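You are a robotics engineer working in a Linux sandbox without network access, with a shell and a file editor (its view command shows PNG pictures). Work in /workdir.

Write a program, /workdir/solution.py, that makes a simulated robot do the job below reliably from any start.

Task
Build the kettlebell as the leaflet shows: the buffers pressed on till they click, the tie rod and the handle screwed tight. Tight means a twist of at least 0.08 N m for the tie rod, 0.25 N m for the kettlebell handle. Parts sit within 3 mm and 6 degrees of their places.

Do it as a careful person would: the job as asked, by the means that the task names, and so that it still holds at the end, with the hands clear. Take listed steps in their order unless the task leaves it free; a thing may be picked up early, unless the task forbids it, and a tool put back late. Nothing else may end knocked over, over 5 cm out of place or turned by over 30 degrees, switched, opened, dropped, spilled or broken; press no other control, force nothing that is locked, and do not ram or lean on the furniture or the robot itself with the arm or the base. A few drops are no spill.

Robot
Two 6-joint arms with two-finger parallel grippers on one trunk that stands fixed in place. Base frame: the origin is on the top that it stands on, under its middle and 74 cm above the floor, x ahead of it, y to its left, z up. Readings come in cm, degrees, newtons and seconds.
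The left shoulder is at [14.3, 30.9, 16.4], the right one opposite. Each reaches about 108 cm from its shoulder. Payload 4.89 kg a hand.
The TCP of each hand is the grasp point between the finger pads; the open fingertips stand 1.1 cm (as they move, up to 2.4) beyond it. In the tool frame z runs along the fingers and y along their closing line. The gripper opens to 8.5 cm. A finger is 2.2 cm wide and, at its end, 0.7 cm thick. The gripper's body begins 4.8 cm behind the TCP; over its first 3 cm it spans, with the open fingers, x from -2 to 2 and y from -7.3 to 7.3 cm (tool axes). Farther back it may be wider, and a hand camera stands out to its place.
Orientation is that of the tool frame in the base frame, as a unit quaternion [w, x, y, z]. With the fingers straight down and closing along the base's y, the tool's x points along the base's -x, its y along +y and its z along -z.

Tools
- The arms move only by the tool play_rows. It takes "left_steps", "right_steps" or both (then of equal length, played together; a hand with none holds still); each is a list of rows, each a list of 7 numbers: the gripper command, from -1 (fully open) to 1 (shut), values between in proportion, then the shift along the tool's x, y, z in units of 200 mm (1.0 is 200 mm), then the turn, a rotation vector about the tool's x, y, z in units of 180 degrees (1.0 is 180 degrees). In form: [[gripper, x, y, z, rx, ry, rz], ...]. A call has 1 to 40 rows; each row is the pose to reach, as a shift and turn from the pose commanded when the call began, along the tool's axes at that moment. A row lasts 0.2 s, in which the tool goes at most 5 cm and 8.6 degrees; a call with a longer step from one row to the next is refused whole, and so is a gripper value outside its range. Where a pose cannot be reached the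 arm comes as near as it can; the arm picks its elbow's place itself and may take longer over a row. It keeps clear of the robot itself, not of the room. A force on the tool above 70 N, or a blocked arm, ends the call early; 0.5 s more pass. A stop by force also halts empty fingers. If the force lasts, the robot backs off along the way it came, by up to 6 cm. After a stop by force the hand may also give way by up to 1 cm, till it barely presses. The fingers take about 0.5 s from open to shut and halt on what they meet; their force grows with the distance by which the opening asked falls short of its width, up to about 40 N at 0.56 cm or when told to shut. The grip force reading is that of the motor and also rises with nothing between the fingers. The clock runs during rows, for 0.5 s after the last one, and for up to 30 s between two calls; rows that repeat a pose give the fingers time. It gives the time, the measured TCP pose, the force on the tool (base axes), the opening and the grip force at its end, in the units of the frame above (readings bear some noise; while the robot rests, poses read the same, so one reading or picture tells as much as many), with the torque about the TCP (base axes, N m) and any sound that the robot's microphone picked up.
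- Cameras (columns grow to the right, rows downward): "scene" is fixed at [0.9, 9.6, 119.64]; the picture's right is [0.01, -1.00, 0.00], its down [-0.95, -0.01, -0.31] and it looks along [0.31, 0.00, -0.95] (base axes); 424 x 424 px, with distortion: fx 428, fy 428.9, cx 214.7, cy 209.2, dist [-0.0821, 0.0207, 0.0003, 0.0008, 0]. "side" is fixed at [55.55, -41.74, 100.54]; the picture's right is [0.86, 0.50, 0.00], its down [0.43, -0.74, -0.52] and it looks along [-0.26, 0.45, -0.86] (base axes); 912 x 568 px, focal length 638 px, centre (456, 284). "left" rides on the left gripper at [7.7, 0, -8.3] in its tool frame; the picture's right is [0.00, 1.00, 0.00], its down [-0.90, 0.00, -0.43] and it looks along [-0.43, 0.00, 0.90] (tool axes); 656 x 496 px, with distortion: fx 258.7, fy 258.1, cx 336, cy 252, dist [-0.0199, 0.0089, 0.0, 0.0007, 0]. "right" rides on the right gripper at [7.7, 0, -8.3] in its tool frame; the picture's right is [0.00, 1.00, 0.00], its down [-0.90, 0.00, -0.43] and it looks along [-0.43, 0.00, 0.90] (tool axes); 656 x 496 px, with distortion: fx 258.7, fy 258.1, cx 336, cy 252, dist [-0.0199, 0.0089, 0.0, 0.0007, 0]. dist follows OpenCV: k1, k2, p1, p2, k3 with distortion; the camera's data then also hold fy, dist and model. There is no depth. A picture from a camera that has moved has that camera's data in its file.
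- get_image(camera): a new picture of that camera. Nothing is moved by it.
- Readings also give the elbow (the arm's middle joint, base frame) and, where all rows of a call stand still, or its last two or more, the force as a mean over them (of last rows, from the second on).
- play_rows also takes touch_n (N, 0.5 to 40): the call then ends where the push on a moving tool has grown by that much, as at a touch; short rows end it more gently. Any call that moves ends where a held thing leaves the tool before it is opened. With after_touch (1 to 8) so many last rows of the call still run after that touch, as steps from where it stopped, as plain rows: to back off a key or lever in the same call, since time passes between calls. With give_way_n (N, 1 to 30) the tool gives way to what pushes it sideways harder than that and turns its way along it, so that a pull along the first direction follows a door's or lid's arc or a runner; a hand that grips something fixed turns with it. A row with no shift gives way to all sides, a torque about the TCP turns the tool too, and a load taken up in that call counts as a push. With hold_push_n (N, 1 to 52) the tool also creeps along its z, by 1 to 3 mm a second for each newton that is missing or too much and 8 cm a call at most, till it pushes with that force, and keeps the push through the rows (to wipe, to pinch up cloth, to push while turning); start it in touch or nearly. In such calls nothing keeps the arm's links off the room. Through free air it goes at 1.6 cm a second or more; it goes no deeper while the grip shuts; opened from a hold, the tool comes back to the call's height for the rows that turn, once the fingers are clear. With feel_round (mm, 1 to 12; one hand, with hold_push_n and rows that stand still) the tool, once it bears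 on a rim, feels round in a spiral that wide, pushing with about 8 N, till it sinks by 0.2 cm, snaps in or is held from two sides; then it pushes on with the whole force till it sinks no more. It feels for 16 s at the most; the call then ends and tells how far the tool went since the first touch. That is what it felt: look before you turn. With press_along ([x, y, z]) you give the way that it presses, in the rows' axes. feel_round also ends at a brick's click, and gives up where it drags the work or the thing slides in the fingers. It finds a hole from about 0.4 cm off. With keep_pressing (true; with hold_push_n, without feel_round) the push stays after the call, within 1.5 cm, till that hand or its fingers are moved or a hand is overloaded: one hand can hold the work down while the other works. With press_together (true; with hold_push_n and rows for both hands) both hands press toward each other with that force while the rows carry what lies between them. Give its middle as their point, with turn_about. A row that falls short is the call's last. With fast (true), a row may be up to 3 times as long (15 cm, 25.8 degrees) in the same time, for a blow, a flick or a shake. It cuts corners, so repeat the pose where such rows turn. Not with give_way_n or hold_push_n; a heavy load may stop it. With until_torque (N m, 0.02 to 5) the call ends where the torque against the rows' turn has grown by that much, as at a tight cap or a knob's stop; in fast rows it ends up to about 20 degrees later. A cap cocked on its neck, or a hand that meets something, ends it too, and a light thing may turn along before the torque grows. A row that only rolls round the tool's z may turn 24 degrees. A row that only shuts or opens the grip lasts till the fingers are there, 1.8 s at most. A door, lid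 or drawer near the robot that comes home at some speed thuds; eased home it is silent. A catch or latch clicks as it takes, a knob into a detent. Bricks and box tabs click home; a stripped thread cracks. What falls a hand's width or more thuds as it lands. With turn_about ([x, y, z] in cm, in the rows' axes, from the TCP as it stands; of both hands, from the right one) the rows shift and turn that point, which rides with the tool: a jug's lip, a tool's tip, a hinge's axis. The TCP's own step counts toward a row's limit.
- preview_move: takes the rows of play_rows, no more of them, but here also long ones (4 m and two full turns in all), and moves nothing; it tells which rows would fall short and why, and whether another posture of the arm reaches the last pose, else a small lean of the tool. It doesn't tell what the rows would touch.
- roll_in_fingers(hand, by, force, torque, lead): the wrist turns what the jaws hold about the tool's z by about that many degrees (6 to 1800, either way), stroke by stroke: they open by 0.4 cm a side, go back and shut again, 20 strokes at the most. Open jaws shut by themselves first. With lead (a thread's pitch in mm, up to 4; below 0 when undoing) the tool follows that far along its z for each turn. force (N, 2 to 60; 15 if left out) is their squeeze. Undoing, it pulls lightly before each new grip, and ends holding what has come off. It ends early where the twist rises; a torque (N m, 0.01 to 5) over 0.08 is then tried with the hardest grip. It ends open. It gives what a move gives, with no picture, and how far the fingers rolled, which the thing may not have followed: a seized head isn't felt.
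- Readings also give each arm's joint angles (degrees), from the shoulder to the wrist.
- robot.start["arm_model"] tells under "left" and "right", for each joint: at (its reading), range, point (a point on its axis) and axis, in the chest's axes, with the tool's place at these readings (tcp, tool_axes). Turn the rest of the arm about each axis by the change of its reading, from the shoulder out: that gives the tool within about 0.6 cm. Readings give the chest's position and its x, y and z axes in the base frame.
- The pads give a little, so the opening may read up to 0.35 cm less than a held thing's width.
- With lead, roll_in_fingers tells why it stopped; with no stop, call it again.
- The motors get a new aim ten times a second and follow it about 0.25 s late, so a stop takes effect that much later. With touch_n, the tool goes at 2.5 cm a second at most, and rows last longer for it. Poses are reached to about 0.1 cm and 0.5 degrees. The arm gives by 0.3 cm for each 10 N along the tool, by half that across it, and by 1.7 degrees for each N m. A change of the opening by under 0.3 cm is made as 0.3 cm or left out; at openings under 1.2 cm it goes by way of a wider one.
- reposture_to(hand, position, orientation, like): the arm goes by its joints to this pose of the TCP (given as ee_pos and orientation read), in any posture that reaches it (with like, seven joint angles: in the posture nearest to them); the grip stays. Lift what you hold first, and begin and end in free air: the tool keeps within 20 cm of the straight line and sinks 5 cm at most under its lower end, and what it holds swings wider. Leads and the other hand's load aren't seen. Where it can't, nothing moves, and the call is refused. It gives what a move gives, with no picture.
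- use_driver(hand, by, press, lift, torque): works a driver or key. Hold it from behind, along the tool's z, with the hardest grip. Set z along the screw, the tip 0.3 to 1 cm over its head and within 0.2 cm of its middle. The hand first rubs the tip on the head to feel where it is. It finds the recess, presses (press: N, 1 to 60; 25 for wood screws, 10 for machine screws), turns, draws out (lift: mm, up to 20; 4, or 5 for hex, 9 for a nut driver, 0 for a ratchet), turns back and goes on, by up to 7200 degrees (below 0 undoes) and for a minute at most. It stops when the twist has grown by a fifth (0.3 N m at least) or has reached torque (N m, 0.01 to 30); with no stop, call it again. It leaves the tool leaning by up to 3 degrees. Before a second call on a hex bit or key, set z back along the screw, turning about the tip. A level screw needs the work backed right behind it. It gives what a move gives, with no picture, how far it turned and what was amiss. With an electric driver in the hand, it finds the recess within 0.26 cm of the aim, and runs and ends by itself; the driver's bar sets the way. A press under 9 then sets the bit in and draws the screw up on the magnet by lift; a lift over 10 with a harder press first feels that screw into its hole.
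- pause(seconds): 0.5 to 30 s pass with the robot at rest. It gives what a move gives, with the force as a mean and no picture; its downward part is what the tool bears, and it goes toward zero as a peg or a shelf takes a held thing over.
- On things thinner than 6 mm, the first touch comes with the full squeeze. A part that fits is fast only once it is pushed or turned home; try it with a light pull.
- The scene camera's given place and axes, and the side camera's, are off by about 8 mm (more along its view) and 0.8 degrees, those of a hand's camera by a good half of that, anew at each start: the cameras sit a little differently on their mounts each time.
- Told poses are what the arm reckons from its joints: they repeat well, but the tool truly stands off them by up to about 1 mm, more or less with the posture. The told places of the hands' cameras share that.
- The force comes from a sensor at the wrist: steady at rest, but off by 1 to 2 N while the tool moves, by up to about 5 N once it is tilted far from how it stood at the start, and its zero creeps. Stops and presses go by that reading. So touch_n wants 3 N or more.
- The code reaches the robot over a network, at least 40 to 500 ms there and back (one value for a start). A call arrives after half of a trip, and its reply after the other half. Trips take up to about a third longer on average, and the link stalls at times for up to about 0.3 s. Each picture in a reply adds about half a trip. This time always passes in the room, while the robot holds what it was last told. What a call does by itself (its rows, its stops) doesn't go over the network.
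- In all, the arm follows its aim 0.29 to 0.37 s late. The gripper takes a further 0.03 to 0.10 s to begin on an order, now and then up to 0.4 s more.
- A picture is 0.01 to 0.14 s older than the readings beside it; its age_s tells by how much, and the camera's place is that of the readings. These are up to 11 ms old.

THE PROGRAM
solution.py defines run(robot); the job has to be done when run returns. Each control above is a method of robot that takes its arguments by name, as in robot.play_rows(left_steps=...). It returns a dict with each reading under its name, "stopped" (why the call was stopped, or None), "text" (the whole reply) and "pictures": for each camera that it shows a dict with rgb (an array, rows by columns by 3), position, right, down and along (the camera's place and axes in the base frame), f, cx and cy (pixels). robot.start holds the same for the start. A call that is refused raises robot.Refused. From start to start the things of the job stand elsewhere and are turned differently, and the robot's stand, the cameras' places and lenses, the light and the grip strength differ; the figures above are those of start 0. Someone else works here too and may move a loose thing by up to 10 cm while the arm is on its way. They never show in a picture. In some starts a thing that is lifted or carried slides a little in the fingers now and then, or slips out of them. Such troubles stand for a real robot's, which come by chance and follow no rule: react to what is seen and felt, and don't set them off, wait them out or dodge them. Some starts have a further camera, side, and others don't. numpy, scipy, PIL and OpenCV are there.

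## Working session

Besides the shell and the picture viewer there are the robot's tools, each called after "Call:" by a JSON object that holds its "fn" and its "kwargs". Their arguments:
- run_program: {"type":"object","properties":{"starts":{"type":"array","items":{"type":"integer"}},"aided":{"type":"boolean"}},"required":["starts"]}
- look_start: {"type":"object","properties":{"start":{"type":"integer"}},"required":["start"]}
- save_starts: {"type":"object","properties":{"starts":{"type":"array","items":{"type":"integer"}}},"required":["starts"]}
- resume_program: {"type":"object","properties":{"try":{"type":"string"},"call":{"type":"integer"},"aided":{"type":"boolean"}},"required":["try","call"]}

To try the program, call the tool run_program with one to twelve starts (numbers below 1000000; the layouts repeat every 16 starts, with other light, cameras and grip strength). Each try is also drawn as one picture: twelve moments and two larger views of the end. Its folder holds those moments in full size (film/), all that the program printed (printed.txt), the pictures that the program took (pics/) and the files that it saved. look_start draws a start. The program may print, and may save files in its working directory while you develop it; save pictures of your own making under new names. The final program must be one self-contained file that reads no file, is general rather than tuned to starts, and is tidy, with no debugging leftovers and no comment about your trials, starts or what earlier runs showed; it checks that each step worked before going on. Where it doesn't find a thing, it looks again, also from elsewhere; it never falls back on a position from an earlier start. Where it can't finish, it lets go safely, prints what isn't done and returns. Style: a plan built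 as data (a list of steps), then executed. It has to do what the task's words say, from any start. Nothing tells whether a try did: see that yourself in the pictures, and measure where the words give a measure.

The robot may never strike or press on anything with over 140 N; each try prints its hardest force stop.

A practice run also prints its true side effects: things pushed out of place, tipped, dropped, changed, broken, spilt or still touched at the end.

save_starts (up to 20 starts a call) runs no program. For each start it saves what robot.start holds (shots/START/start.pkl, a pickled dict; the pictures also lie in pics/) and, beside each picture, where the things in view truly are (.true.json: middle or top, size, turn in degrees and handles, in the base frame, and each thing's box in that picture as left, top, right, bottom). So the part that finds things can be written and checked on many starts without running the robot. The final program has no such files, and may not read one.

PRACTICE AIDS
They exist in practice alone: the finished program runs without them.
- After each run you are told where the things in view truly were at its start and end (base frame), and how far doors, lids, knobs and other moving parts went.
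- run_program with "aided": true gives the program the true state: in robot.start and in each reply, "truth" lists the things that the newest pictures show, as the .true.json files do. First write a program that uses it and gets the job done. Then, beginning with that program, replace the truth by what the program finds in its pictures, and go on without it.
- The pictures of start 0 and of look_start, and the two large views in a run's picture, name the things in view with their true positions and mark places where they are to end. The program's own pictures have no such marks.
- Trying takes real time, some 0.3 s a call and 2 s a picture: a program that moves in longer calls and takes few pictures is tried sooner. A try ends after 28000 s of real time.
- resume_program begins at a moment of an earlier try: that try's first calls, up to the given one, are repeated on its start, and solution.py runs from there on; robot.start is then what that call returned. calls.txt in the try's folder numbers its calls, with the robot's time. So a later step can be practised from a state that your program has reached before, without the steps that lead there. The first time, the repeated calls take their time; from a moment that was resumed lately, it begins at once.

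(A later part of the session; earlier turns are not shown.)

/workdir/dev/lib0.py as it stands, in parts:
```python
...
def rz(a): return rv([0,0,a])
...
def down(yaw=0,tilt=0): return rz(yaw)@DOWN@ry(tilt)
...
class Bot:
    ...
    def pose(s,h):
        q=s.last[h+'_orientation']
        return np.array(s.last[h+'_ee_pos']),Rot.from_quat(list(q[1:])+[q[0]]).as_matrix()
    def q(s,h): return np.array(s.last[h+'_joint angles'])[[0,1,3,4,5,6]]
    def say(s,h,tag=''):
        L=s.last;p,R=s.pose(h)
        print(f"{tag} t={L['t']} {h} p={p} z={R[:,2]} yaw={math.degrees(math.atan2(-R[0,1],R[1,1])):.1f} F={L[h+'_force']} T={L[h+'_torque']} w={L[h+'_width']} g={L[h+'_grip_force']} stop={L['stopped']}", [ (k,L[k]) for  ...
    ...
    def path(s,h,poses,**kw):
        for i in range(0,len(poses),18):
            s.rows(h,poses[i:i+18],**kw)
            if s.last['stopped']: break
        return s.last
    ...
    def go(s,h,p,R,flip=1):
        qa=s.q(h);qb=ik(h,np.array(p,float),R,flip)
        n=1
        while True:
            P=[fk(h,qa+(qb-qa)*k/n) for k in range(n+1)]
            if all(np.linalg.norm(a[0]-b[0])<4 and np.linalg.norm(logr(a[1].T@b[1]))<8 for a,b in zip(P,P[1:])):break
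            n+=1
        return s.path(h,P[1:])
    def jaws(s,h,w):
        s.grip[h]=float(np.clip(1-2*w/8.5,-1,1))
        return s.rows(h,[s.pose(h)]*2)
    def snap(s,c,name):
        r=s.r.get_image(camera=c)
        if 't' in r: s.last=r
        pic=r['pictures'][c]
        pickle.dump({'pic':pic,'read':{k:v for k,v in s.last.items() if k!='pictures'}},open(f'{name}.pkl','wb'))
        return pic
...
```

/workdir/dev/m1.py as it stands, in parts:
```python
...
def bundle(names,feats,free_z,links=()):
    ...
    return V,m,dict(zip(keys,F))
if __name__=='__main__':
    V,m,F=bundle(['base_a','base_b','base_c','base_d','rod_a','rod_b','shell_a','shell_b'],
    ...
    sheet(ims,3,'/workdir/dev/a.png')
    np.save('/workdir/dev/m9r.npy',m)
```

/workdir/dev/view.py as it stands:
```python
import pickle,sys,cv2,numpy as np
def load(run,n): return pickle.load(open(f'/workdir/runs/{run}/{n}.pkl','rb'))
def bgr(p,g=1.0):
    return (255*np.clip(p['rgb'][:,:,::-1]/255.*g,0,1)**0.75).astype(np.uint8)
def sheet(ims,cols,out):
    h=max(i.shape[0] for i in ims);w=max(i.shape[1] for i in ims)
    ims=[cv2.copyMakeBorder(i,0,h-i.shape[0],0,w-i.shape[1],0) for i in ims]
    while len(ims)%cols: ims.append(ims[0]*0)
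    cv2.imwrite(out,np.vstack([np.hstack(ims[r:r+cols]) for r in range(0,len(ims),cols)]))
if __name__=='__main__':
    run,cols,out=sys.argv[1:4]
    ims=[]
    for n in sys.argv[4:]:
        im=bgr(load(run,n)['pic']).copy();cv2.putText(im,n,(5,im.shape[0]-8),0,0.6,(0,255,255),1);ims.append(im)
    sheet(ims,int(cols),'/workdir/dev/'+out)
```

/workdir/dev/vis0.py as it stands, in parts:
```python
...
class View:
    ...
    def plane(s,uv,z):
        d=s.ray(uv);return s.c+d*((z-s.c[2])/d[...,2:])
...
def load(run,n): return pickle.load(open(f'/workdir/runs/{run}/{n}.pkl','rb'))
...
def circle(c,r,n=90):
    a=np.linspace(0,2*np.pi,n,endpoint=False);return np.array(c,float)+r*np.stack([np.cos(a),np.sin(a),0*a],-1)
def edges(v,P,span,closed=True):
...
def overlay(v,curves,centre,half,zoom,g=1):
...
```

View /workdir/dev/a.png

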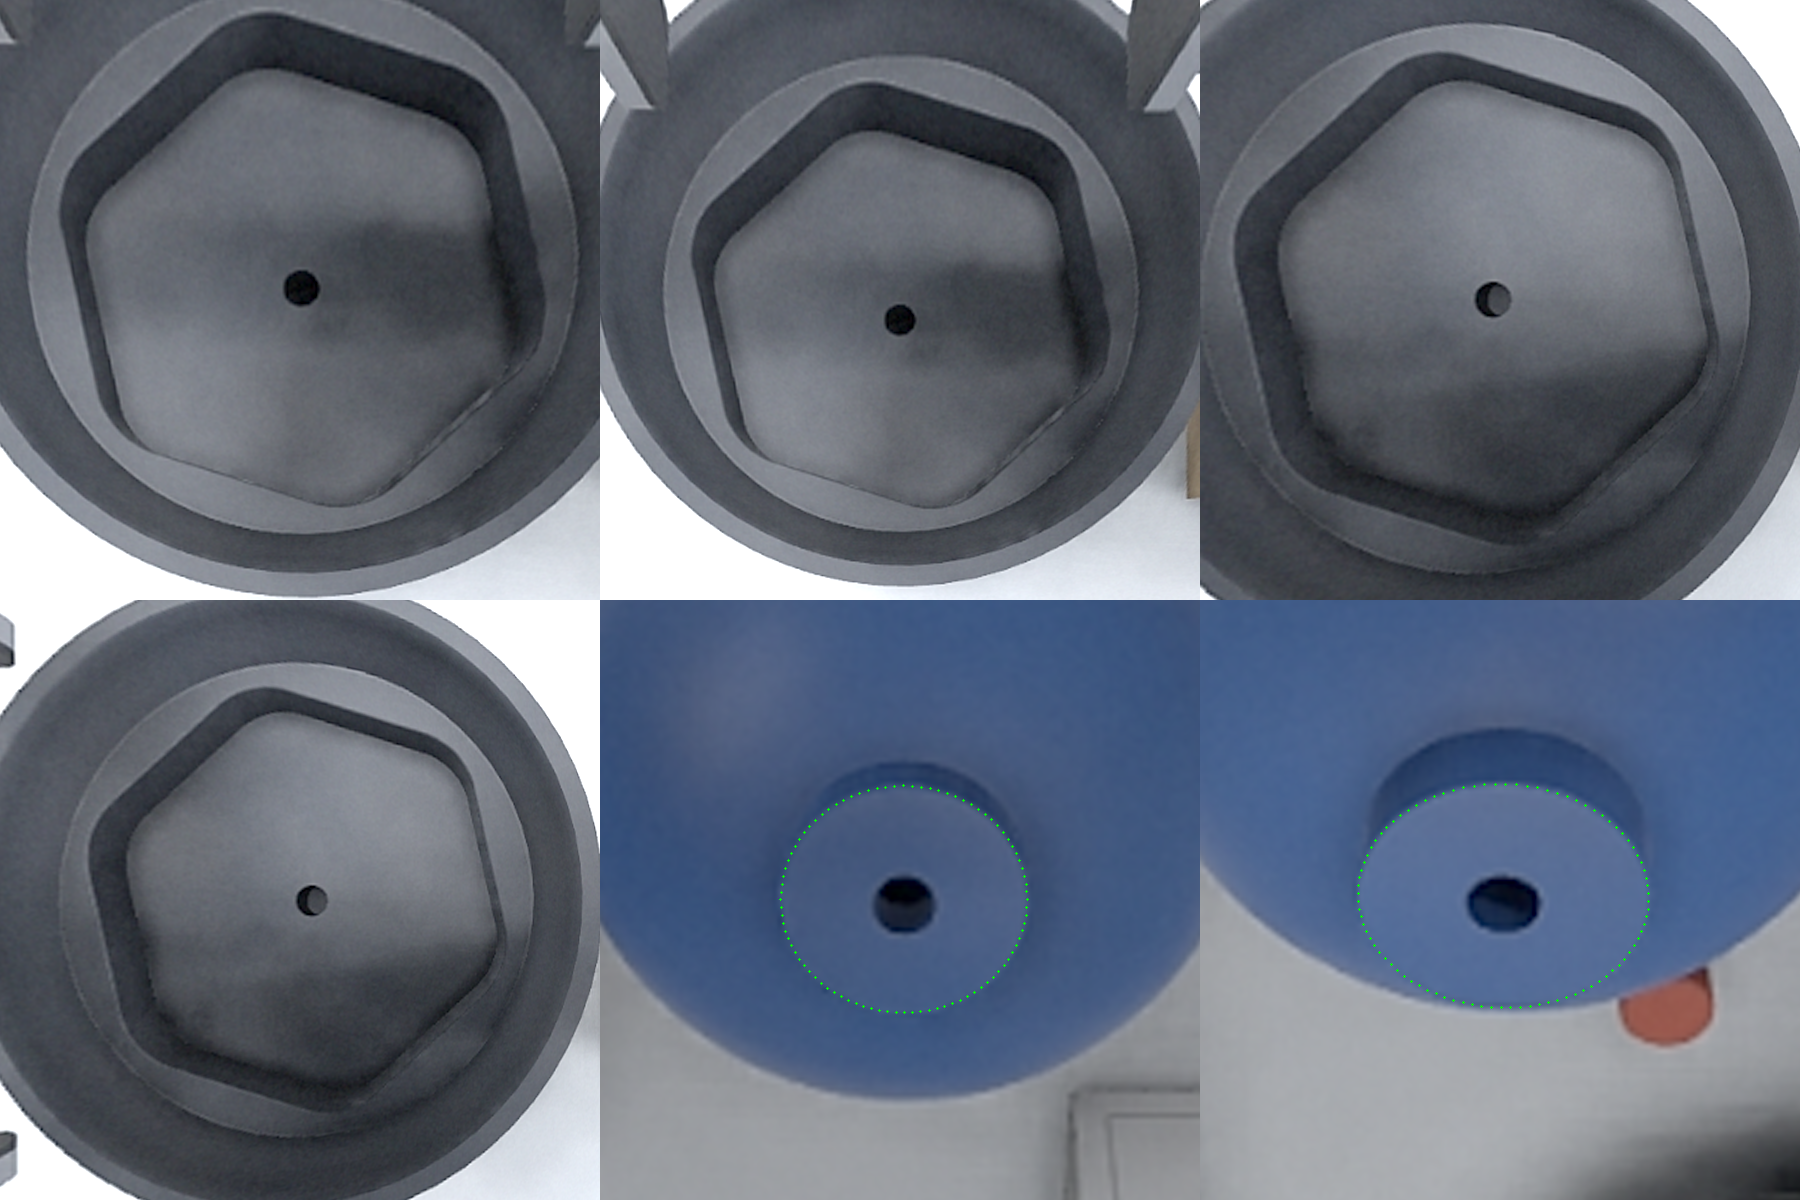

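```bash
cd /workdir; cat > dev/e2.py <<'E'
def run(robot):
    b=Bot(robot)
    def look(h,name,p,R):
        b.go(h,p,R);L0=b.last;b.last=robot.pause(seconds=0.6)
        pic=b.snap(h,name);p,R=b.pose(h)
        print(name,b.last['stopped'],L0['stopped'],p,p-L0[h+'_ee_pos'],'cam-ee',pic['position']-p-R@[7.68,0,-8.3],b.q(h))
    b.go('left',[38,45,32],down(0))
    h='right'
    c=np.array([34.1,-.5,0])
    for i,(yaw,z) in enumerate([(0,22),(-45,22),(-90,22),(-90,14),(-45,14),(0,14),(45,14),(90,22),(135,22),(180,22),(180,14),(90,14)]):
        look(h,f'rb{i}',c+[0,0,z]+rz(yaw)@[4,0,0],down(yaw))
    look(h,'up',[34,-5,28],down(90))
    look(h,'rod1',[30.5,-19,21],down(90,-30))
    look(h,'rod2',[30.5,-18,21],down(90,-10))
    look(h,'rod3',[33,-13.5,20],down(0,0))
    look(h,'rod4',[27,-13.5,21],down(0,-30))
    look(h,'sh0',[38,-25,22],down(0,0))
    look(h,'sh1',[38,-25,16],down(0,-35))
    look(h,'ha0',[44,-42,20],down(0))
    look(h,'ha1',[48,-42,10],down(0))
    look(h,'ha2',[41,-36,14],down(90))
    look(h,'ha3',[41,-52,8],down(90,-30))
    look(h,'ha4',[41,-55,9],down(90,-50))
    look(h,'up',[42,-45,30],down(0))
    h='left'
    for i,(yaw,z) in enumerate([(0,22),(45,22),(90,22),(90,14),(0,14),(-45,14),(-90,14),(-135,14),(-180,22)]):
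        look(h,f'lb{i}',c+[0,0,z]+rz(yaw)@[4,0,0],down(yaw))
    c=np.array([39.1,20.4,0])
    look(h,'up',[39,18,22],down(-90))
    for i,(yaw,z) in enumerate([(-180,11),(-90,11),(0,11),(90,11)]):
        look(h,f'lc{i}',c+[0,0,z]+rz(yaw)@[4,0,0],down(yaw))
    c=np.array([30.2,32.9,0])
    for i,(yaw,z) in enumerate([(90,11),(0,11),(-90,11)]):
        look(h,f'lw{i}',c+[0,0,z]+rz(yaw)@[2,0,0],down(yaw))
    look(h,'up',[39,25,22],down(-90))
    look(h,'side1',[34,20,11],down(-90,-45))
    look(h,'up',[39,25,25],down(-90))
    for w in(8.5,6,4.3,3.4,2.4,1.3,0):
        b.jaws(h,w);b.last=robot.pause(seconds=0.6);b.say(h,f'w{w}');b.snap(h,f'jaw{w}')
    for c in('scene','side'):b.snap(c,c)
E
cat dev/lib0.py dev/e2.py > solution.py
```

```text
(no output)
```

Call:
{"fn": "run_program", "kwargs": {"starts": [9]}}

```text
start 9: the program ran to its end; ended at 192 s after 159 calls; force stops 0; side effects: none; picture: runs/004_start9/film.png
truly, at the start (base frame, cm): kettlebell base middle [34.1, -0.5, 3.3], turned -167.0 degrees; weight carrier middle [39.1, 20.4, 2.8], turned -95.0 degrees; steel weight middle [30.2, 32.9, 3.8], turned -140.0 degrees; steel weight middle [40.8, 43.4, 3.8], turned -20.0 degrees; steel weight middle [44.4, 35.1, 3.8], turned 68.0 degrees; steel weight middle [10.0, 16.4, 3.8], turned 54.0 degrees; steel weight middle [25.4, 40.7, 3.8], turned -52.0 degrees; steel weight middle [19.1, 10.7, 3.8], turned 179.0 degrees; top shell middle [41.5, -25.0, 5.0], turned -90.0 degrees; rubber buffer middle [47.8, 9.7, 0.6], turned -66.0 degrees; rubber buffer middle [37.9, -13.5, 0.6], turned -59.0 degrees; rubber buffer middle [14.1, -30.4, 0.6], turned 32.0 degrees; rubber buffer middle [28.9, 15.8, 0.6], turned -42.0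 degrees; rubber buffer middle [20.3, -3.7, 0.6], turned 93.0 degrees; rubber buffer middle [24.6, -24.1, 0.6], turned -7.0 degrees; tie rod middle [30.5, -13.5, 8.2], turned -90.0 degrees
truly, at the end (base frame, cm): kettlebell base middle [34.1, -0.5, 3.3], turned -167.0 degrees; weight carrier middle [39.1, 20.4, 2.8], turned -95.0 degrees; steel weight middle [30.2, 32.9, 3.8], turned -140.0 degrees; steel weight middle [40.8, 43.4, 3.8], turned -20.0 degrees; steel weight middle [44.4, 35.1, 3.8], turned 68.0 degrees; steel weight middle [10.0, 16.4, 3.8], turned 54.0 degrees; steel weight middle [25.4, 40.7, 3.8], turned -52.0 degrees; steel weight middle [19.1, 10.7, 3.8], turned 179.0 degrees; top shell middle [41.5, -25.0, 5.0], turned -90.0 degrees; rubber buffer middle [47.8, 9.7, 0.6], turned -66.0 degrees; rubber buffer middle [37.9, -13.5, 0.6], turned -59.0 degrees; rubber buffer middle [14.1, -30.4, 0.6], turned 32.0 degrees; rubber buffer middle [28.9, 15.8, 0.6], turned -42.0 degrees; rubber buffer middle [20.3, -3.7, 0.6], turned 93.0 degrees; rubber buffer middle [24.6, -24.1, 0.6], turned -7.0 degrees; tie rod middle [30.5, -13.5, 8.2], turned -90.0 degrees
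cam-ee [ 0.133 -0.015  0.025] [ 12.   -0.5 127.7 127.   90.   11.9]
lc3 None None [39.12 24.43 10.95] [ 0.    0.   -0.01] cam-ee [ 0.102 -0.025  0.007] [  6.9  -9.  135.4 126.5  89.8  96.9]
lw0 None None [30.18 34.81 11.03] [ 0.02 -0.01  0.01] cam-ee [ 0.093 -0.003  0.024] [-15.3 -35.2 149.2 114.3  90.2  74.7]
lw1 None None [32.15 32.98 11.  ] [-0.03 -0.01 -0.05] cam-ee [ 0.123 -0.008  0.015] [ -9.8 -28.5 146.7 118.1  90.1  -9.7]
lw2 None None [30.27 30.86 11.04] [0.01 0.   0.  ] cam-ee [0.102 0.007 0.022] [ -5.5 -31.2 147.7 116.5  89.9 -95.4]
up None None [38.95 24.95 22.  ] [-0.02  0.03  0.  ] cam-ee [0.1  0.02 0.01] [  6.2 -18.1 123.8 105.8  90.  -84.2]
side1 None None [34.   19.94 10.98] [-0.01 -0.01  0.  ] cam-ee [0.137 0.03  0.017] [ -18.2  -19.8  150.1  112.9   47.7 -114.5]
up None None [38.92 25.02 25.06] [ 0.   -0.01 -0.05] cam-ee [0.15  0.025 0.007] [  6.2 -19.2 119.9 100.8  90.2 -84. ]
w8.5 t=173.8 left p=[38.92 25.02 25.06] z=[ 0.001  0.004 -1.   ] yaw=-90.2 F=[-0.1, 0.1, -1.2] T=[-0.03, -0.03, -0.01] w=8.51 g=0.0 stop=None [('left_mean force', [-0.23, 0.04, -1.38]), ('right_mean force', [0.28, -0.59, 0.02])]
w6 t=176.7 left p=[38.92 25.02 25.06] z=[ 0.001  0.004 -1.   ] yaw=-90.2 F=[-0.2, -0.1, -1.6] T=[0.0, -0.04, -0.01] w=6.05 g=0.1 stop=None [('left_mean force', [-0.21, 0.01, -1.38]), ('right_mean force', [0.3, -0.62, 0.02])]
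w4.3 t=179.7 left p=[38.92 25.03 25.06] z=[ 0.001  0.004 -1.   ] yaw=-90.2 F=[-0.2, -0.2, -1.3] T=[0.0, -0.03, -0.03] w=4.32 g=0.1 stop=None [('left_mean force', [-0.17, 0.02, -1.38]), ('right_mean force', [0.3, -0.61, 0.0])]
w3.4 t=182.6 left p=[38.92 25.03 25.06] z=[ 0.001  0.004 -1.   ] yaw=-90.2 F=[-0.2, 0.0, -1.2] T=[-0.03, -0.04, -0.02] w=3.45 g=0.1 stop=None [('left_mean force', [-0.12, 0.03, -1.42]), ('right_mean force', [0.28, -0.65, 0.0])]
w2.4 t=185.5 left p=[38.92 25.03 25.06] z=[ 0.001  0.004 -1.   ] yaw=-90.2 F=[-0.1, 0.1, -1.5] T=[-0.03, -0.03, -0.02] w=2.44 g=0.0 stop=None [('left_mean force', [-0.15, 0.02, -1.35]), ('right_mean force', [0.29, -0.6, 0.05])]
w1.3 t=188.4 left p=[38.92 25.03 25.05] z=[ 0.001  0.004 -1.   ] yaw=-90.2 F=[-0.3, 0.0, -1.5] T=[-0.02, -0.07, -0.02] w=1.31 g=0.0 stop=None [('left_mean force', [-0.13, 0.02, -1.3]), ('right_mean force', [0.3, -0.61, 0.05])]
w0 t=191.3 left p=[38.92 25.03 25.05] z=[ 0.001  0.004 -1.   ] yaw=-90.2 F=[-0.3, 0.4, -1.1] T=[-0.09, -0.07, -0.02] w=0.0 g=29.8 stop=None [('left_mean force', [-0.15, 0.07, -1.27]), ('right_mean force', [0.31, -0.63, 0.04])]
```

```bash
cd /workdir; head -42 runs/004_start9/printed.txt | cut -c1-200; python3 dev/view.py 004_start9 3 a.png rod1 rod2 rod4 sh1 ha3 ha4 side1 jaw3.4 jaw0
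```

```text
rb0 None None [38.05 -0.47 22.01] [0.04 0.   0.02] cam-ee [-0.063  0.07   0.035] [ 37.6   4.8 103.9 108.7  90.1  37.6]
rb1 None None [37.   -3.37 21.98] [-0.01  0.01 -0.01] cam-ee [-0.08   0.082  0.038] [ 35.6   0.9 107.9 108.7  90.1  80.5]
rb2 None None [34.05 -4.43 22.03] [-0.02  0.02  0.01] cam-ee [-0.038  0.085 -0.003] [ 36.6  -3.  111.8 109.   89.9 126.6]
rb3 None None [34.13 -4.53 14.02] [-0.01  0.    0.04] cam-ee [-0.058  0.085 -0.013] [ 36.4   2.1 119.8 122.   89.9 126.5]
rb4 None None [36.91 -3.34 13.96] [-0.02  0.   -0.01] cam-ee [-0.091  0.037 -0.004] [ 35.9   5.9 115.6 121.3  90.5  80.8]
rb5 None None [38.07 -0.54 14.  ] [ 0.   -0.01  0.01] cam-ee [-0.07   0.068  0.024] [ 37.3   9.5 111.3 120.7  89.7  37.4]
rb6 None None [36.95  2.33 14.02] [-0.01 -0.01  0.  ] cam-ee [-0.06   0.055  0.033] [ 40.8  11.6 108.7 120.3  90.2  -4. ]
rb7 None None [34.09  3.47 21.96] [ 0.01  0.   -0.03] cam-ee [-0.053  0.052  0.041] [ 43.7   6.1 102.5 108.7  90.  -46.7]
rb8 None None [31.3   2.34 22.  ] [ 0.02  0.   -0.01] cam-ee [-0.063  0.089  0.01 ] [ 45.    2.9 106.  109.   89.9 -89.6]
rb9 None None [30.06 -0.51 21.99] [ 0.    0.   -0.01] cam-ee [-0.047  0.111  0.035] [  43.7   -1.3  110.1  108.6   90.1 -136.4]
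rb10 None None [30.11 -0.43 14.  ] [ 0.   -0.01  0.03] cam-ee [-0.037  0.068  0.005] [  43.6    3.7  118.   121.7   89.8 -136.5]
rb11 None None [34.19  3.45 14.01] [0.   0.   0.01] cam-ee [-0.073  0.048  0.019] [ 43.8  10.8 109.8 120.8  90.3 -46. ]
up None None [33.99 -5.01 27.98] [ 0.    0.03 -0.03] cam-ee [-0.05   0.048  0.039] [ 36.1  -5.6 105.1  99.4  90.  -53.7]
rod1 None None [ 30.55 -18.99  21.02] [0.02 0.   0.05] cam-ee [-0.072  0.037  0.01 ] [ -6.  -36.1 138.1  98.5  60.1 -97.1]
rod2 None None [ 30.49 -18.03  20.95] [-0.03 -0.01 -0.01] cam-ee [-0.056  0.062  0.019] [ 13.6 -27.3 131.7 106.8  80.2 -76.5]
rod3 None None [ 32.99 -13.49  20.06] [0.   0.   0.03] cam-ee [-0.093  0.051 -0.03 ] [ 26.7 -13.4 123.4 109.9  90.1  26.9]
rod4 None None [ 26.98 -13.52  20.99] [-0.01 -0.02 -0.01] cam-ee [-0.084  0.094  0.013] [ 45.9 -25.4 140.6 137.4 111.   41.6]
sh0 None None [ 38.01 -25.02  22.06] [-0.02  0.02 -0.02] cam-ee [-0.057  0.093  0.011] [  6.3 -19.6 124.7 105.3  90.1   6.6]
sh1 None None [ 37.99 -24.96  15.94] [ 0.02  0.   -0.01] cam-ee [-0.042  0.06   0.029] [ 10.6 -24.3 153.9 164.1  96.1   8.6]
ha0 None None [ 43.95 -42.    20.02] [0. 0. 0.] cam-ee [-0.093  0.027  0.019] [-20.7 -15.5 125.  109.2  90.  -20.7]
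ha1 None None [ 48.07 -42.06   9.99] [-0.02  0.    0.02] cam-ee [-0.063  0.087  0.015] [-18.7  -0.8 129.9 129.1  89.9 -18.7]
ha2 None None [ 41.   -35.97  13.98] [ 0.02 -0.01 -0.01] cam-ee [-0.067  0.035  0.008] [ -12.3  -15.4  134.7  119.4   90.1 -102.2]
ha3 None None [ 41.04 -52.     7.98] [0.01 0.01 0.  ] cam-ee [-0.091  0.066  0.057] [ -51.1    0.7  130.6  107.2   71.7 -145. ]
ha4 None None [ 41.02 -55.02   8.98] [ 0.    0.   -0.01] cam-ee [-0.084  0.042  0.028] [ -58.6   12.5  119.6   86.3   66.4 -158.8]
up None None [ 42.09 -44.92  29.97] [ 0.04  0.02 -0.01] cam-ee [-0.083  0.086  0.029] [-26.1 -21.3 113.9  92.6  90.3 -26.4]
lb0 None None [38.07 -0.52 22.01] [0.04 0.04 0.01] cam-ee [ 0.103  0.03  -0.001] [ 38.3   6.  102.5 108.2  89.7  38.3]
lb1 None None [36.98  2.39 21.99] [ 0.02 -0.01  0.01] cam-ee [ 0.106 -0.011  0.013] [ 36.5   1.8 107.2 109.1  89.9  81.5]
lb2 None None [34.11  3.39 21.99] [0.01 0.   0.  ] cam-ee [ 0.082 -0.     0.03 ] [ 37.6  -1.7 110.6 108.9  90.  127.5]
lb3 None None [34.07  3.64 14.02] [-0.02  0.02 -0.04] cam-ee [ 0.112 -0.01  -0.01 ] [ 37.5   3.1 118.7 121.8  90.  127.3]
lb4 None None [38.09 -0.53 13.98] [-0.02  0.    0.02] cam-ee [0.076 0.036 0.015] [ 38.4  10.6 110.1 120.8  90.   38.8]
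lb5 None None [36.89 -3.29 14.  ] [0.02 0.01 0.02] cam-ee [ 0.119  0.008 -0.006] [ 41.6  12.7 107.4 119.9  90.2  -3.1]
lb6 None None [34.15 -4.54 14.  ] [ 0.    0.   -0.01] cam-ee [ 0.097 -0.01   0.02 ] [ 44.5  12.  108.2 120.2  89.9 -45.5]
lb7 None None [31.24 -3.3  13.95] [-0.02  0.03 -0.01] cam-ee [ 0.124 -0.004  0.036] [ 45.9   8.8 112.3 121.2  90.  -89.3]
lb8 None None [30.15 -0.54 22.05] [ 0.   -0.01 -0.02] cam-ee [0.12  0.025 0.006] [  44.4    0.   108.8  108.6   89.8 -135.7]
up None None [38.91 18.03 22.03] [-0.01 -0.01 -0.04] cam-ee [ 0.122  0.012 -0.   ] [ 17.  -12.3 119.8 107.8  90.2 -72.7]
lc0 None None [35.13 20.42 11.01] [0. 0. 0.] cam-ee [ 0.11  -0.006  0.02 ] [  14.8  -11.1  136.8  125.7   89.9 -165.4]
lc1 None None [39.12 16.4  11.02] [0.   0.   0.01] cam-ee [0.087 0.04  0.01 ] [ 19.   -2.2 129.2 127.   89.9 -71. ]
lc2 None None [43.1  20.41 11.  ] [-0.01  0.    0.  ] cam-ee [ 0.133 -0.015  0.025] [ 12.   -0.5 127.7 127.   90.   11.9]
lc3 None None [39.12 24.43 10.95] [ 0.    0.   -0.01] cam-ee [ 0.102 -0.025  0.007] [  6.9  -9.  135.4 126.5  89.8  96.9]
lw0 None None [30.18 34.81 11.03] [ 0.02 -0.01  0.01] cam-ee [ 0.093 -0.003  0.024] [-15.3 -35.2 149.2 114.3  90.2  74.7]
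lw1 None None [32.15 32.98 11.  ] [-0.03 -0.01 -0.05] cam-ee [ 0.123 -0.008  0.015] [ -9.8 -28.5 146.7 118.1  90.1  -9.7]
lw2 None None [30.27 30.86 11.04] [0.01 0.   0.  ] cam-ee [0.102 0.007 0.022] [ -5.5 -31.2 147.7 116.5  89.9 -95.4]
```

View /workdir/dev/a.png

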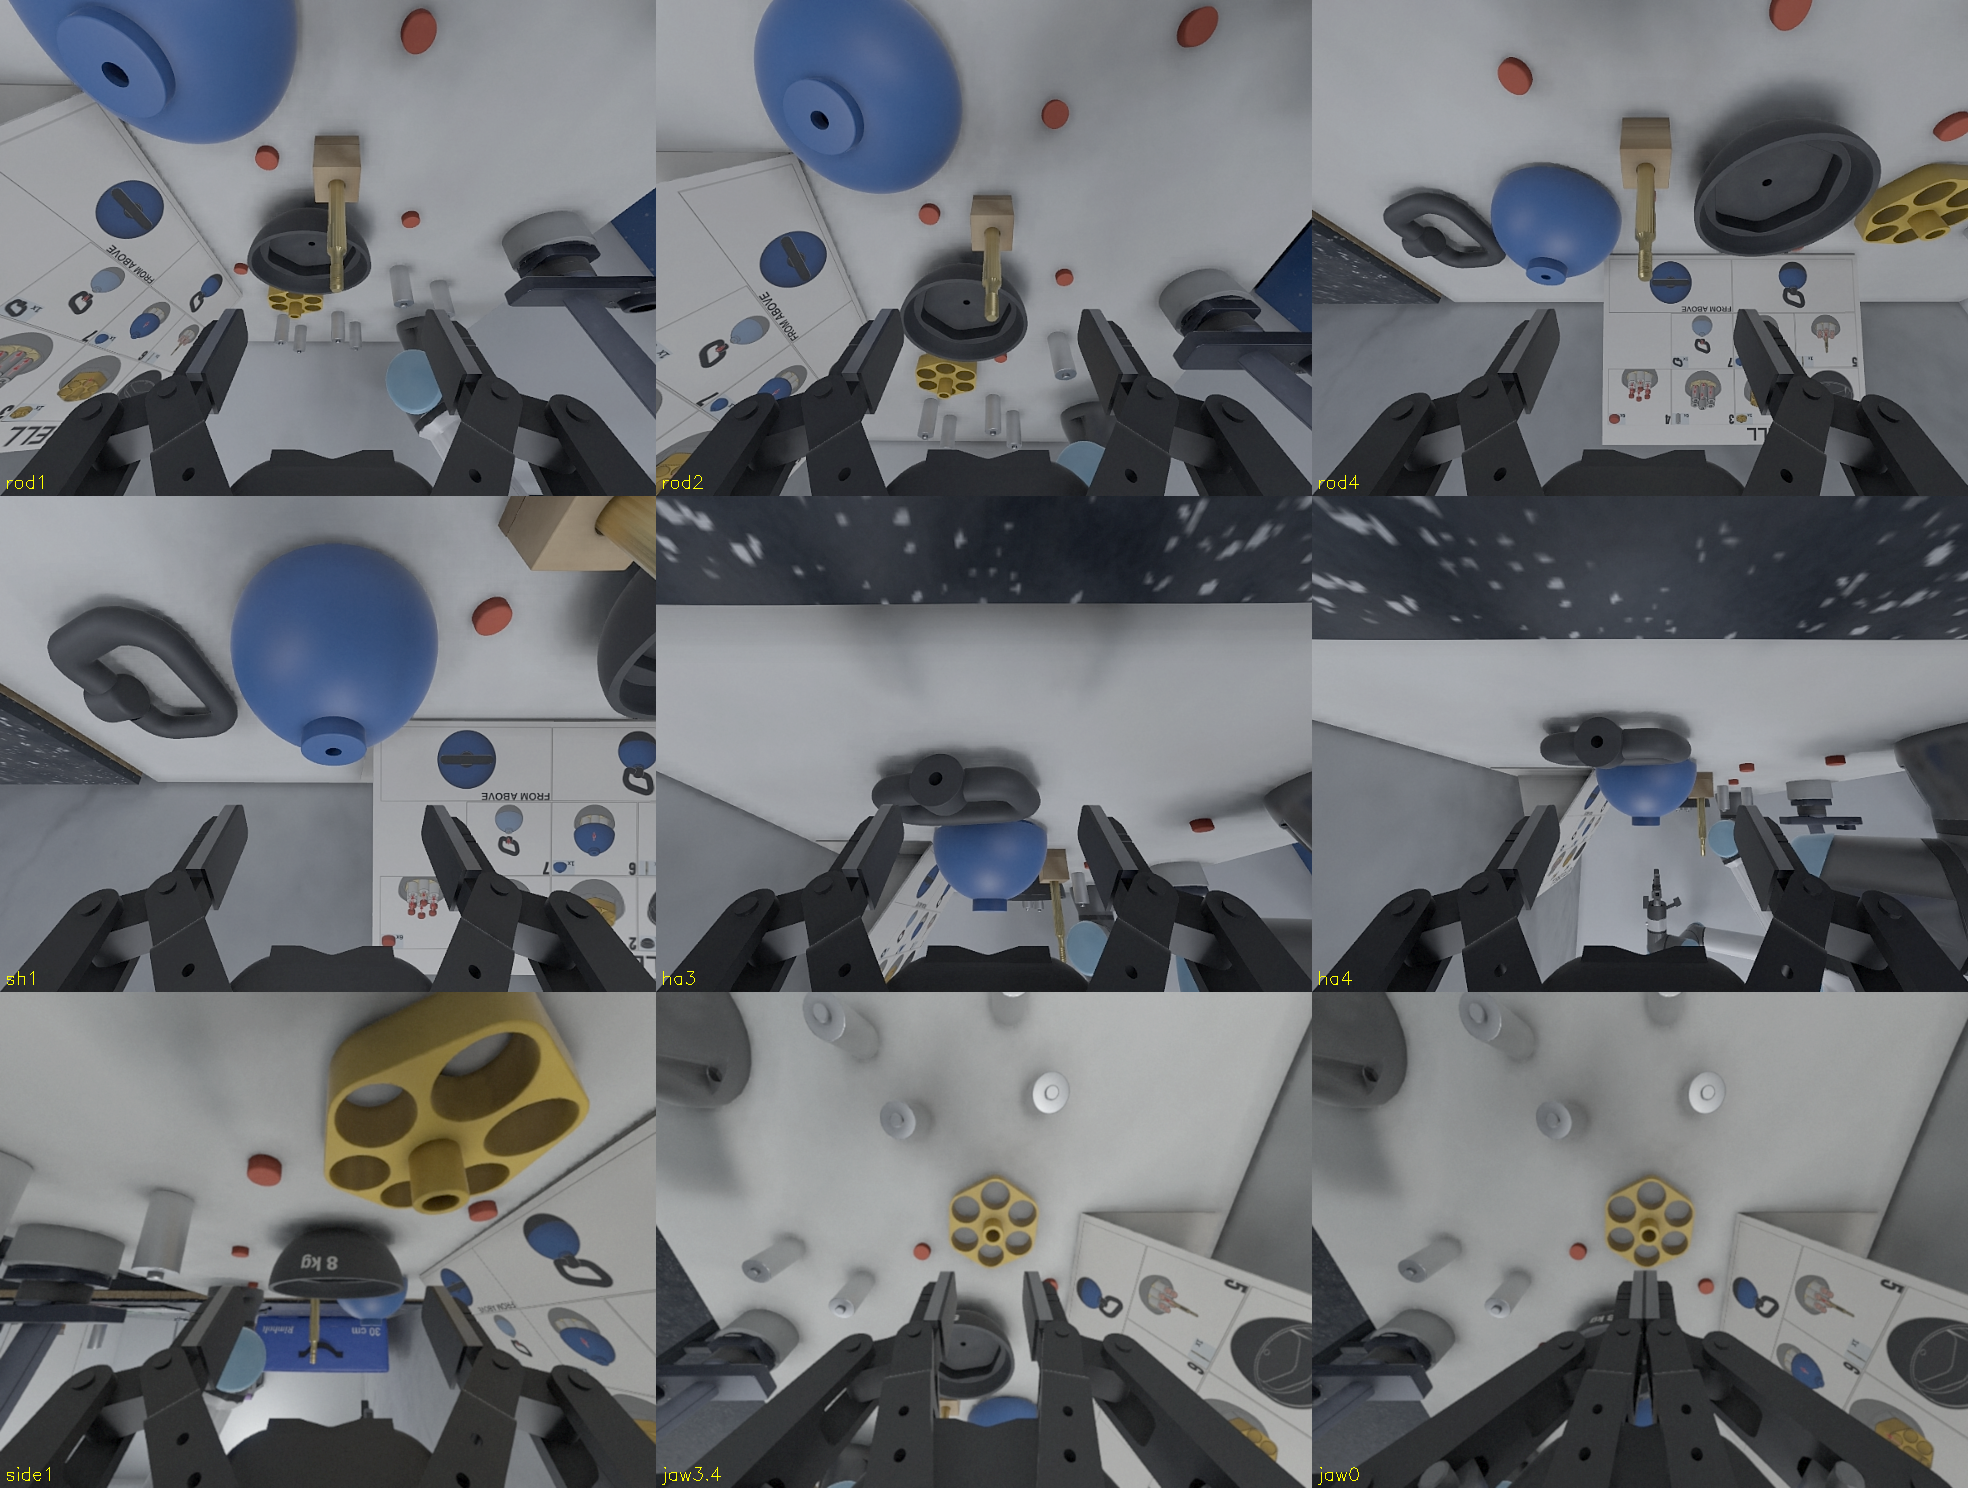

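```bash
cd /workdir; cat > dev/m2.py <<'E'
import sys;sys.path.insert(0,'/workdir/dev')
from vis0 import *;from view import sheet
import m1
m1.run='004_start9'
def mk(mode):
    def ld(run,n):
        d=load(run,n)
        if mode=='ee':
            h='left' if n[0] in 'ljs' and n[:2]!='sh' else 'right'
            pic=d['pic'];Rc=np.array([pic['right'],pic['down'],pic['along']]).T
            a=math.radians(25.47);T=np.array([[0,1,0],[-math.cos(a),0,-math.sin(a)],[-math.sin(a),0,math.cos(a)]]).T
            R=Rc@T.T
            pic['position']=np.array(d['read'][h+'_ee_pos'])+R@[7.68,0,-8.3]
        return d
    return ld
if __name__=='__main__':
  for mode in('cam','ee'):
    m1.load=mk(mode)
    rb=[f'rb{i}' for i in range(12)]
    V,m,F=m1.bundle(rb+['rod1','rod2','rod3','sh0','sh1'],{'rim':([34.1,-.5,6.6,8.2],rb),'rimi':([34.1,-.5,6.6,7.7],rb),'hole':([34.1,-.5,1.7,0.5],rb),
      'boss':([41.5,-25,9.9,2.15],['sh0','sh1','rod2','rod1']),'bhole':([41.5,-25,9.9,.55],['sh0','sh1','rod2','rod1'])},['hole','boss','rimi','bhole'])
    np.save('dev/m9r.npy',m)
    for n in rb:
        uv,_=edges(V[n],circle(F['rim'][:3],F['rim'][3]),2);P=V[n].plane(uv,6.6)
        r=least_squares(lambda x:np.linalg.norm(P[:,:2]-x[:2],axis=1)-x[2],F['rim'][[0,1,3]],loss='cauchy',f_scale=.03);print(r.x,end=' ')
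    print()
    lb=[f'lb{i}' for i in range(9)];lc=[f'lc{i}' for i in range(4)];lw=[f'lw{i}' for i in range(3)]
    ft={'rim':([34.1,-.5,6.6,8.2],lb),'hole':([34.1,-.5,1.7,0.5],lb),'tube':([39.1,20.4,5.6,1.3],lc),'bore':([39.1,20.4,5.6,.8],lc),'wtop':([30.2,32.9,7,1.7],lw)}
    for k in range(6):
        a=math.radians(-95+60*k);ft[f'h{k}']=([39.1+4.0*math.cos(a),20.4+4.0*math.sin(a),2.8,1.75],lc)
    V,m,F=m1.bundle(lb+lc+lw,ft,[k for k in ft if k!='rim'])
    np.save('dev/m9l.npy',m)
    for n in lb:
        uv,_=edges(V[n],circle(F['rim'][:3],F['rim'][3]),2);P=V[n].plane(uv,6.6)
        r=least_squares(lambda x:np.linalg.norm(P[:,:2]-x[:2],axis=1)-x[2],F['rim'][[0,1,3]],loss='cauchy',f_scale=.03);print(r.x,end=' ')
    print()
  ims=[overlay(V[n],[circle(F[k][:3],F[k][3],40) for k in F],[39.1,20.4,3],100,3) for n in lc[:3]]+[overlay(V[n],[circle(F[k][:3],F[k][3],40) for k in F],[30.2,32.9,6],50,6) for n in lw]
  sheet(ims,3,'/workdir/dev/a.png')
E
python3 dev/m2.py
```

```text
mount [ 0.129 -0.523 -0.507 -0.094 -0.105 -0.185] med 0.10618385214906652
rim [33.993 -0.535  6.6    8.176]
rimi [33.993 -0.535  6.601  8.176]
hole [33.993 -0.536  2.38   0.506]
boss [ 41.307 -25.001   9.856   2.147]
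bhole [ 41.328 -24.992   9.875   0.54 ]
[33.993 -0.535  8.172] [34.003 -0.535  8.178] [34.015 -0.539  8.168] [33.981 -0.531  8.171] [33.976 -0.549  8.173] [33.995 -0.531  8.179] [33.99  -0.508  8.182] [33.988 -0.536  8.179] [34.011 -0.541  8.17 ] [34.007 -0.522  8.176] [33.997 -0.546  8.173] [33.986 -0.537  8.18 ] 
mount [ 0.137  0.07  -0.294 -0.407  0.195 -0.476] med 0.14002929474885498
rim [34.23  -0.561  6.6    8.171]
hole [34.232 -0.563  2.39   0.497]
tube [39.252 20.358  5.529  0.854]
bore [39.252 20.358  5.53   0.854]
wtop [30.342 32.912  6.89   1.639]
h0 [38.982 16.261  2.74   1.789]
h1 [42.659 18.065  2.74   1.786]
h2 [42.937 22.161  2.713  1.784]
h3 [39.531 24.446  2.709  1.781]
h4 [35.842 22.64   2.702  1.778]
h5 [35.576 18.54   2.742  1.782]
[34.232 -0.567  8.17 ] [34.229 -0.569  8.166] [34.204 -0.592  8.175] [34.238 -0.559  8.168] [34.214 -0.529  8.166] [34.238 -0.546  8.172] [34.226 -0.575  8.176] [34.243 -0.571  8.179] [34.21  -0.554  8.169] 
mount [ 0.144 -0.533 -0.529 -0.125 -0.179 -0.097] med 0.11354833317981958
rim [34.057 -0.597  6.601  8.175]
rimi [34.057 -0.597  6.612  8.17 ]
hole [34.058 -0.599  2.387  0.506]
boss [ 41.39  -25.085   9.818   2.151]
bhole [ 41.424 -25.071   9.823   0.542]
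[34.054 -0.598  8.168] [34.056 -0.621  8.169] [34.058 -0.601  8.17 ] [34.045 -0.593  8.178] [34.065 -0.587  8.185] [34.047 -0.594  8.174] [34.067 -0.579  8.18 ] [34.059 -0.593  8.173] [34.071 -0.621  8.176] [34.069 -0.635  8.168] [34.053 -0.6    8.175] [34.059 -0.593  8.179] 
mount [ 0.103  0.076 -0.331 -0.405  0.379 -0.742] med 0.1517123077837328
rim [34.127 -0.559  6.6    8.182]
hole [34.129 -0.559  2.388  0.499]
tube [39.15  20.368  5.517  0.855]
bore [39.15  20.368  5.517  0.855]
wtop [30.231 32.928  6.884  1.64 ]
h0 [38.901 16.26   2.708  1.794]
h1 [42.577 18.091  2.742  1.788]
h2 [42.831 22.188  2.729  1.785]
h3 [39.409 24.457  2.707  1.785]
h4 [35.729 22.629  2.713  1.777]
h5 [35.479 18.526  2.728  1.783]
[34.119 -0.576  8.181] [34.123 -0.548  8.178] [34.122 -0.6    8.177] [34.133 -0.549  8.191] [34.138 -0.565  8.178] [34.118 -0.539  8.189] [34.135 -0.546  8.18 ] [34.128 -0.562  8.18 ] [34.097 -0.577  8.179] Traceback (most recent call last):
  File "/workdir/dev/m2.py", line 37, in <module>
    ims=[overlay(V[n],[circle(F[k][:3],F[k][3],40) for k in F],[39.1,20.4,3],100,3) for n in lc[:3]]+[overlay(V[n],[circle(F[k][:3],F[k][3],40) for k in F],[30.2,32.9,6],50,6) for n in lw]
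                                                                                                      ~~~~~~~^^^^^^^^^^^^^^^^^^^^^^^^^^^^^^^^^^^^^^^^^^^^^^^^^^^^^^^^^^^^^^^^^^
  File "/workdir/dev/vis0.py", line 53, in overlay
    for q in (uv-[x0,y0])*zoom: cv2.circle(im,(int(round(q[0])),int(round(q[1]))),1,(0,255,0) if P.shape[-1]==3 else (0,0,255),-1)
                                ~~~~~~~~~~^^^^^^^^^^^^^^^^^^^^^^^^^^^^^^^^^^^^^^^^^^^^^^^^^^^^^^^^^^^^^^^^^^^^^^^^^^^^^^^^^^^^^^^^
cv2.error: OpenCV(4.12.0) :-1: error: (-5:Bad argument) in function 'circle'
> Overload resolution failed:
>  - Can't parse 'center'. Sequence item with index 0 has a wrong type
>  - Can't parse 'center'. Sequence item with index 0 has a wrong type
```

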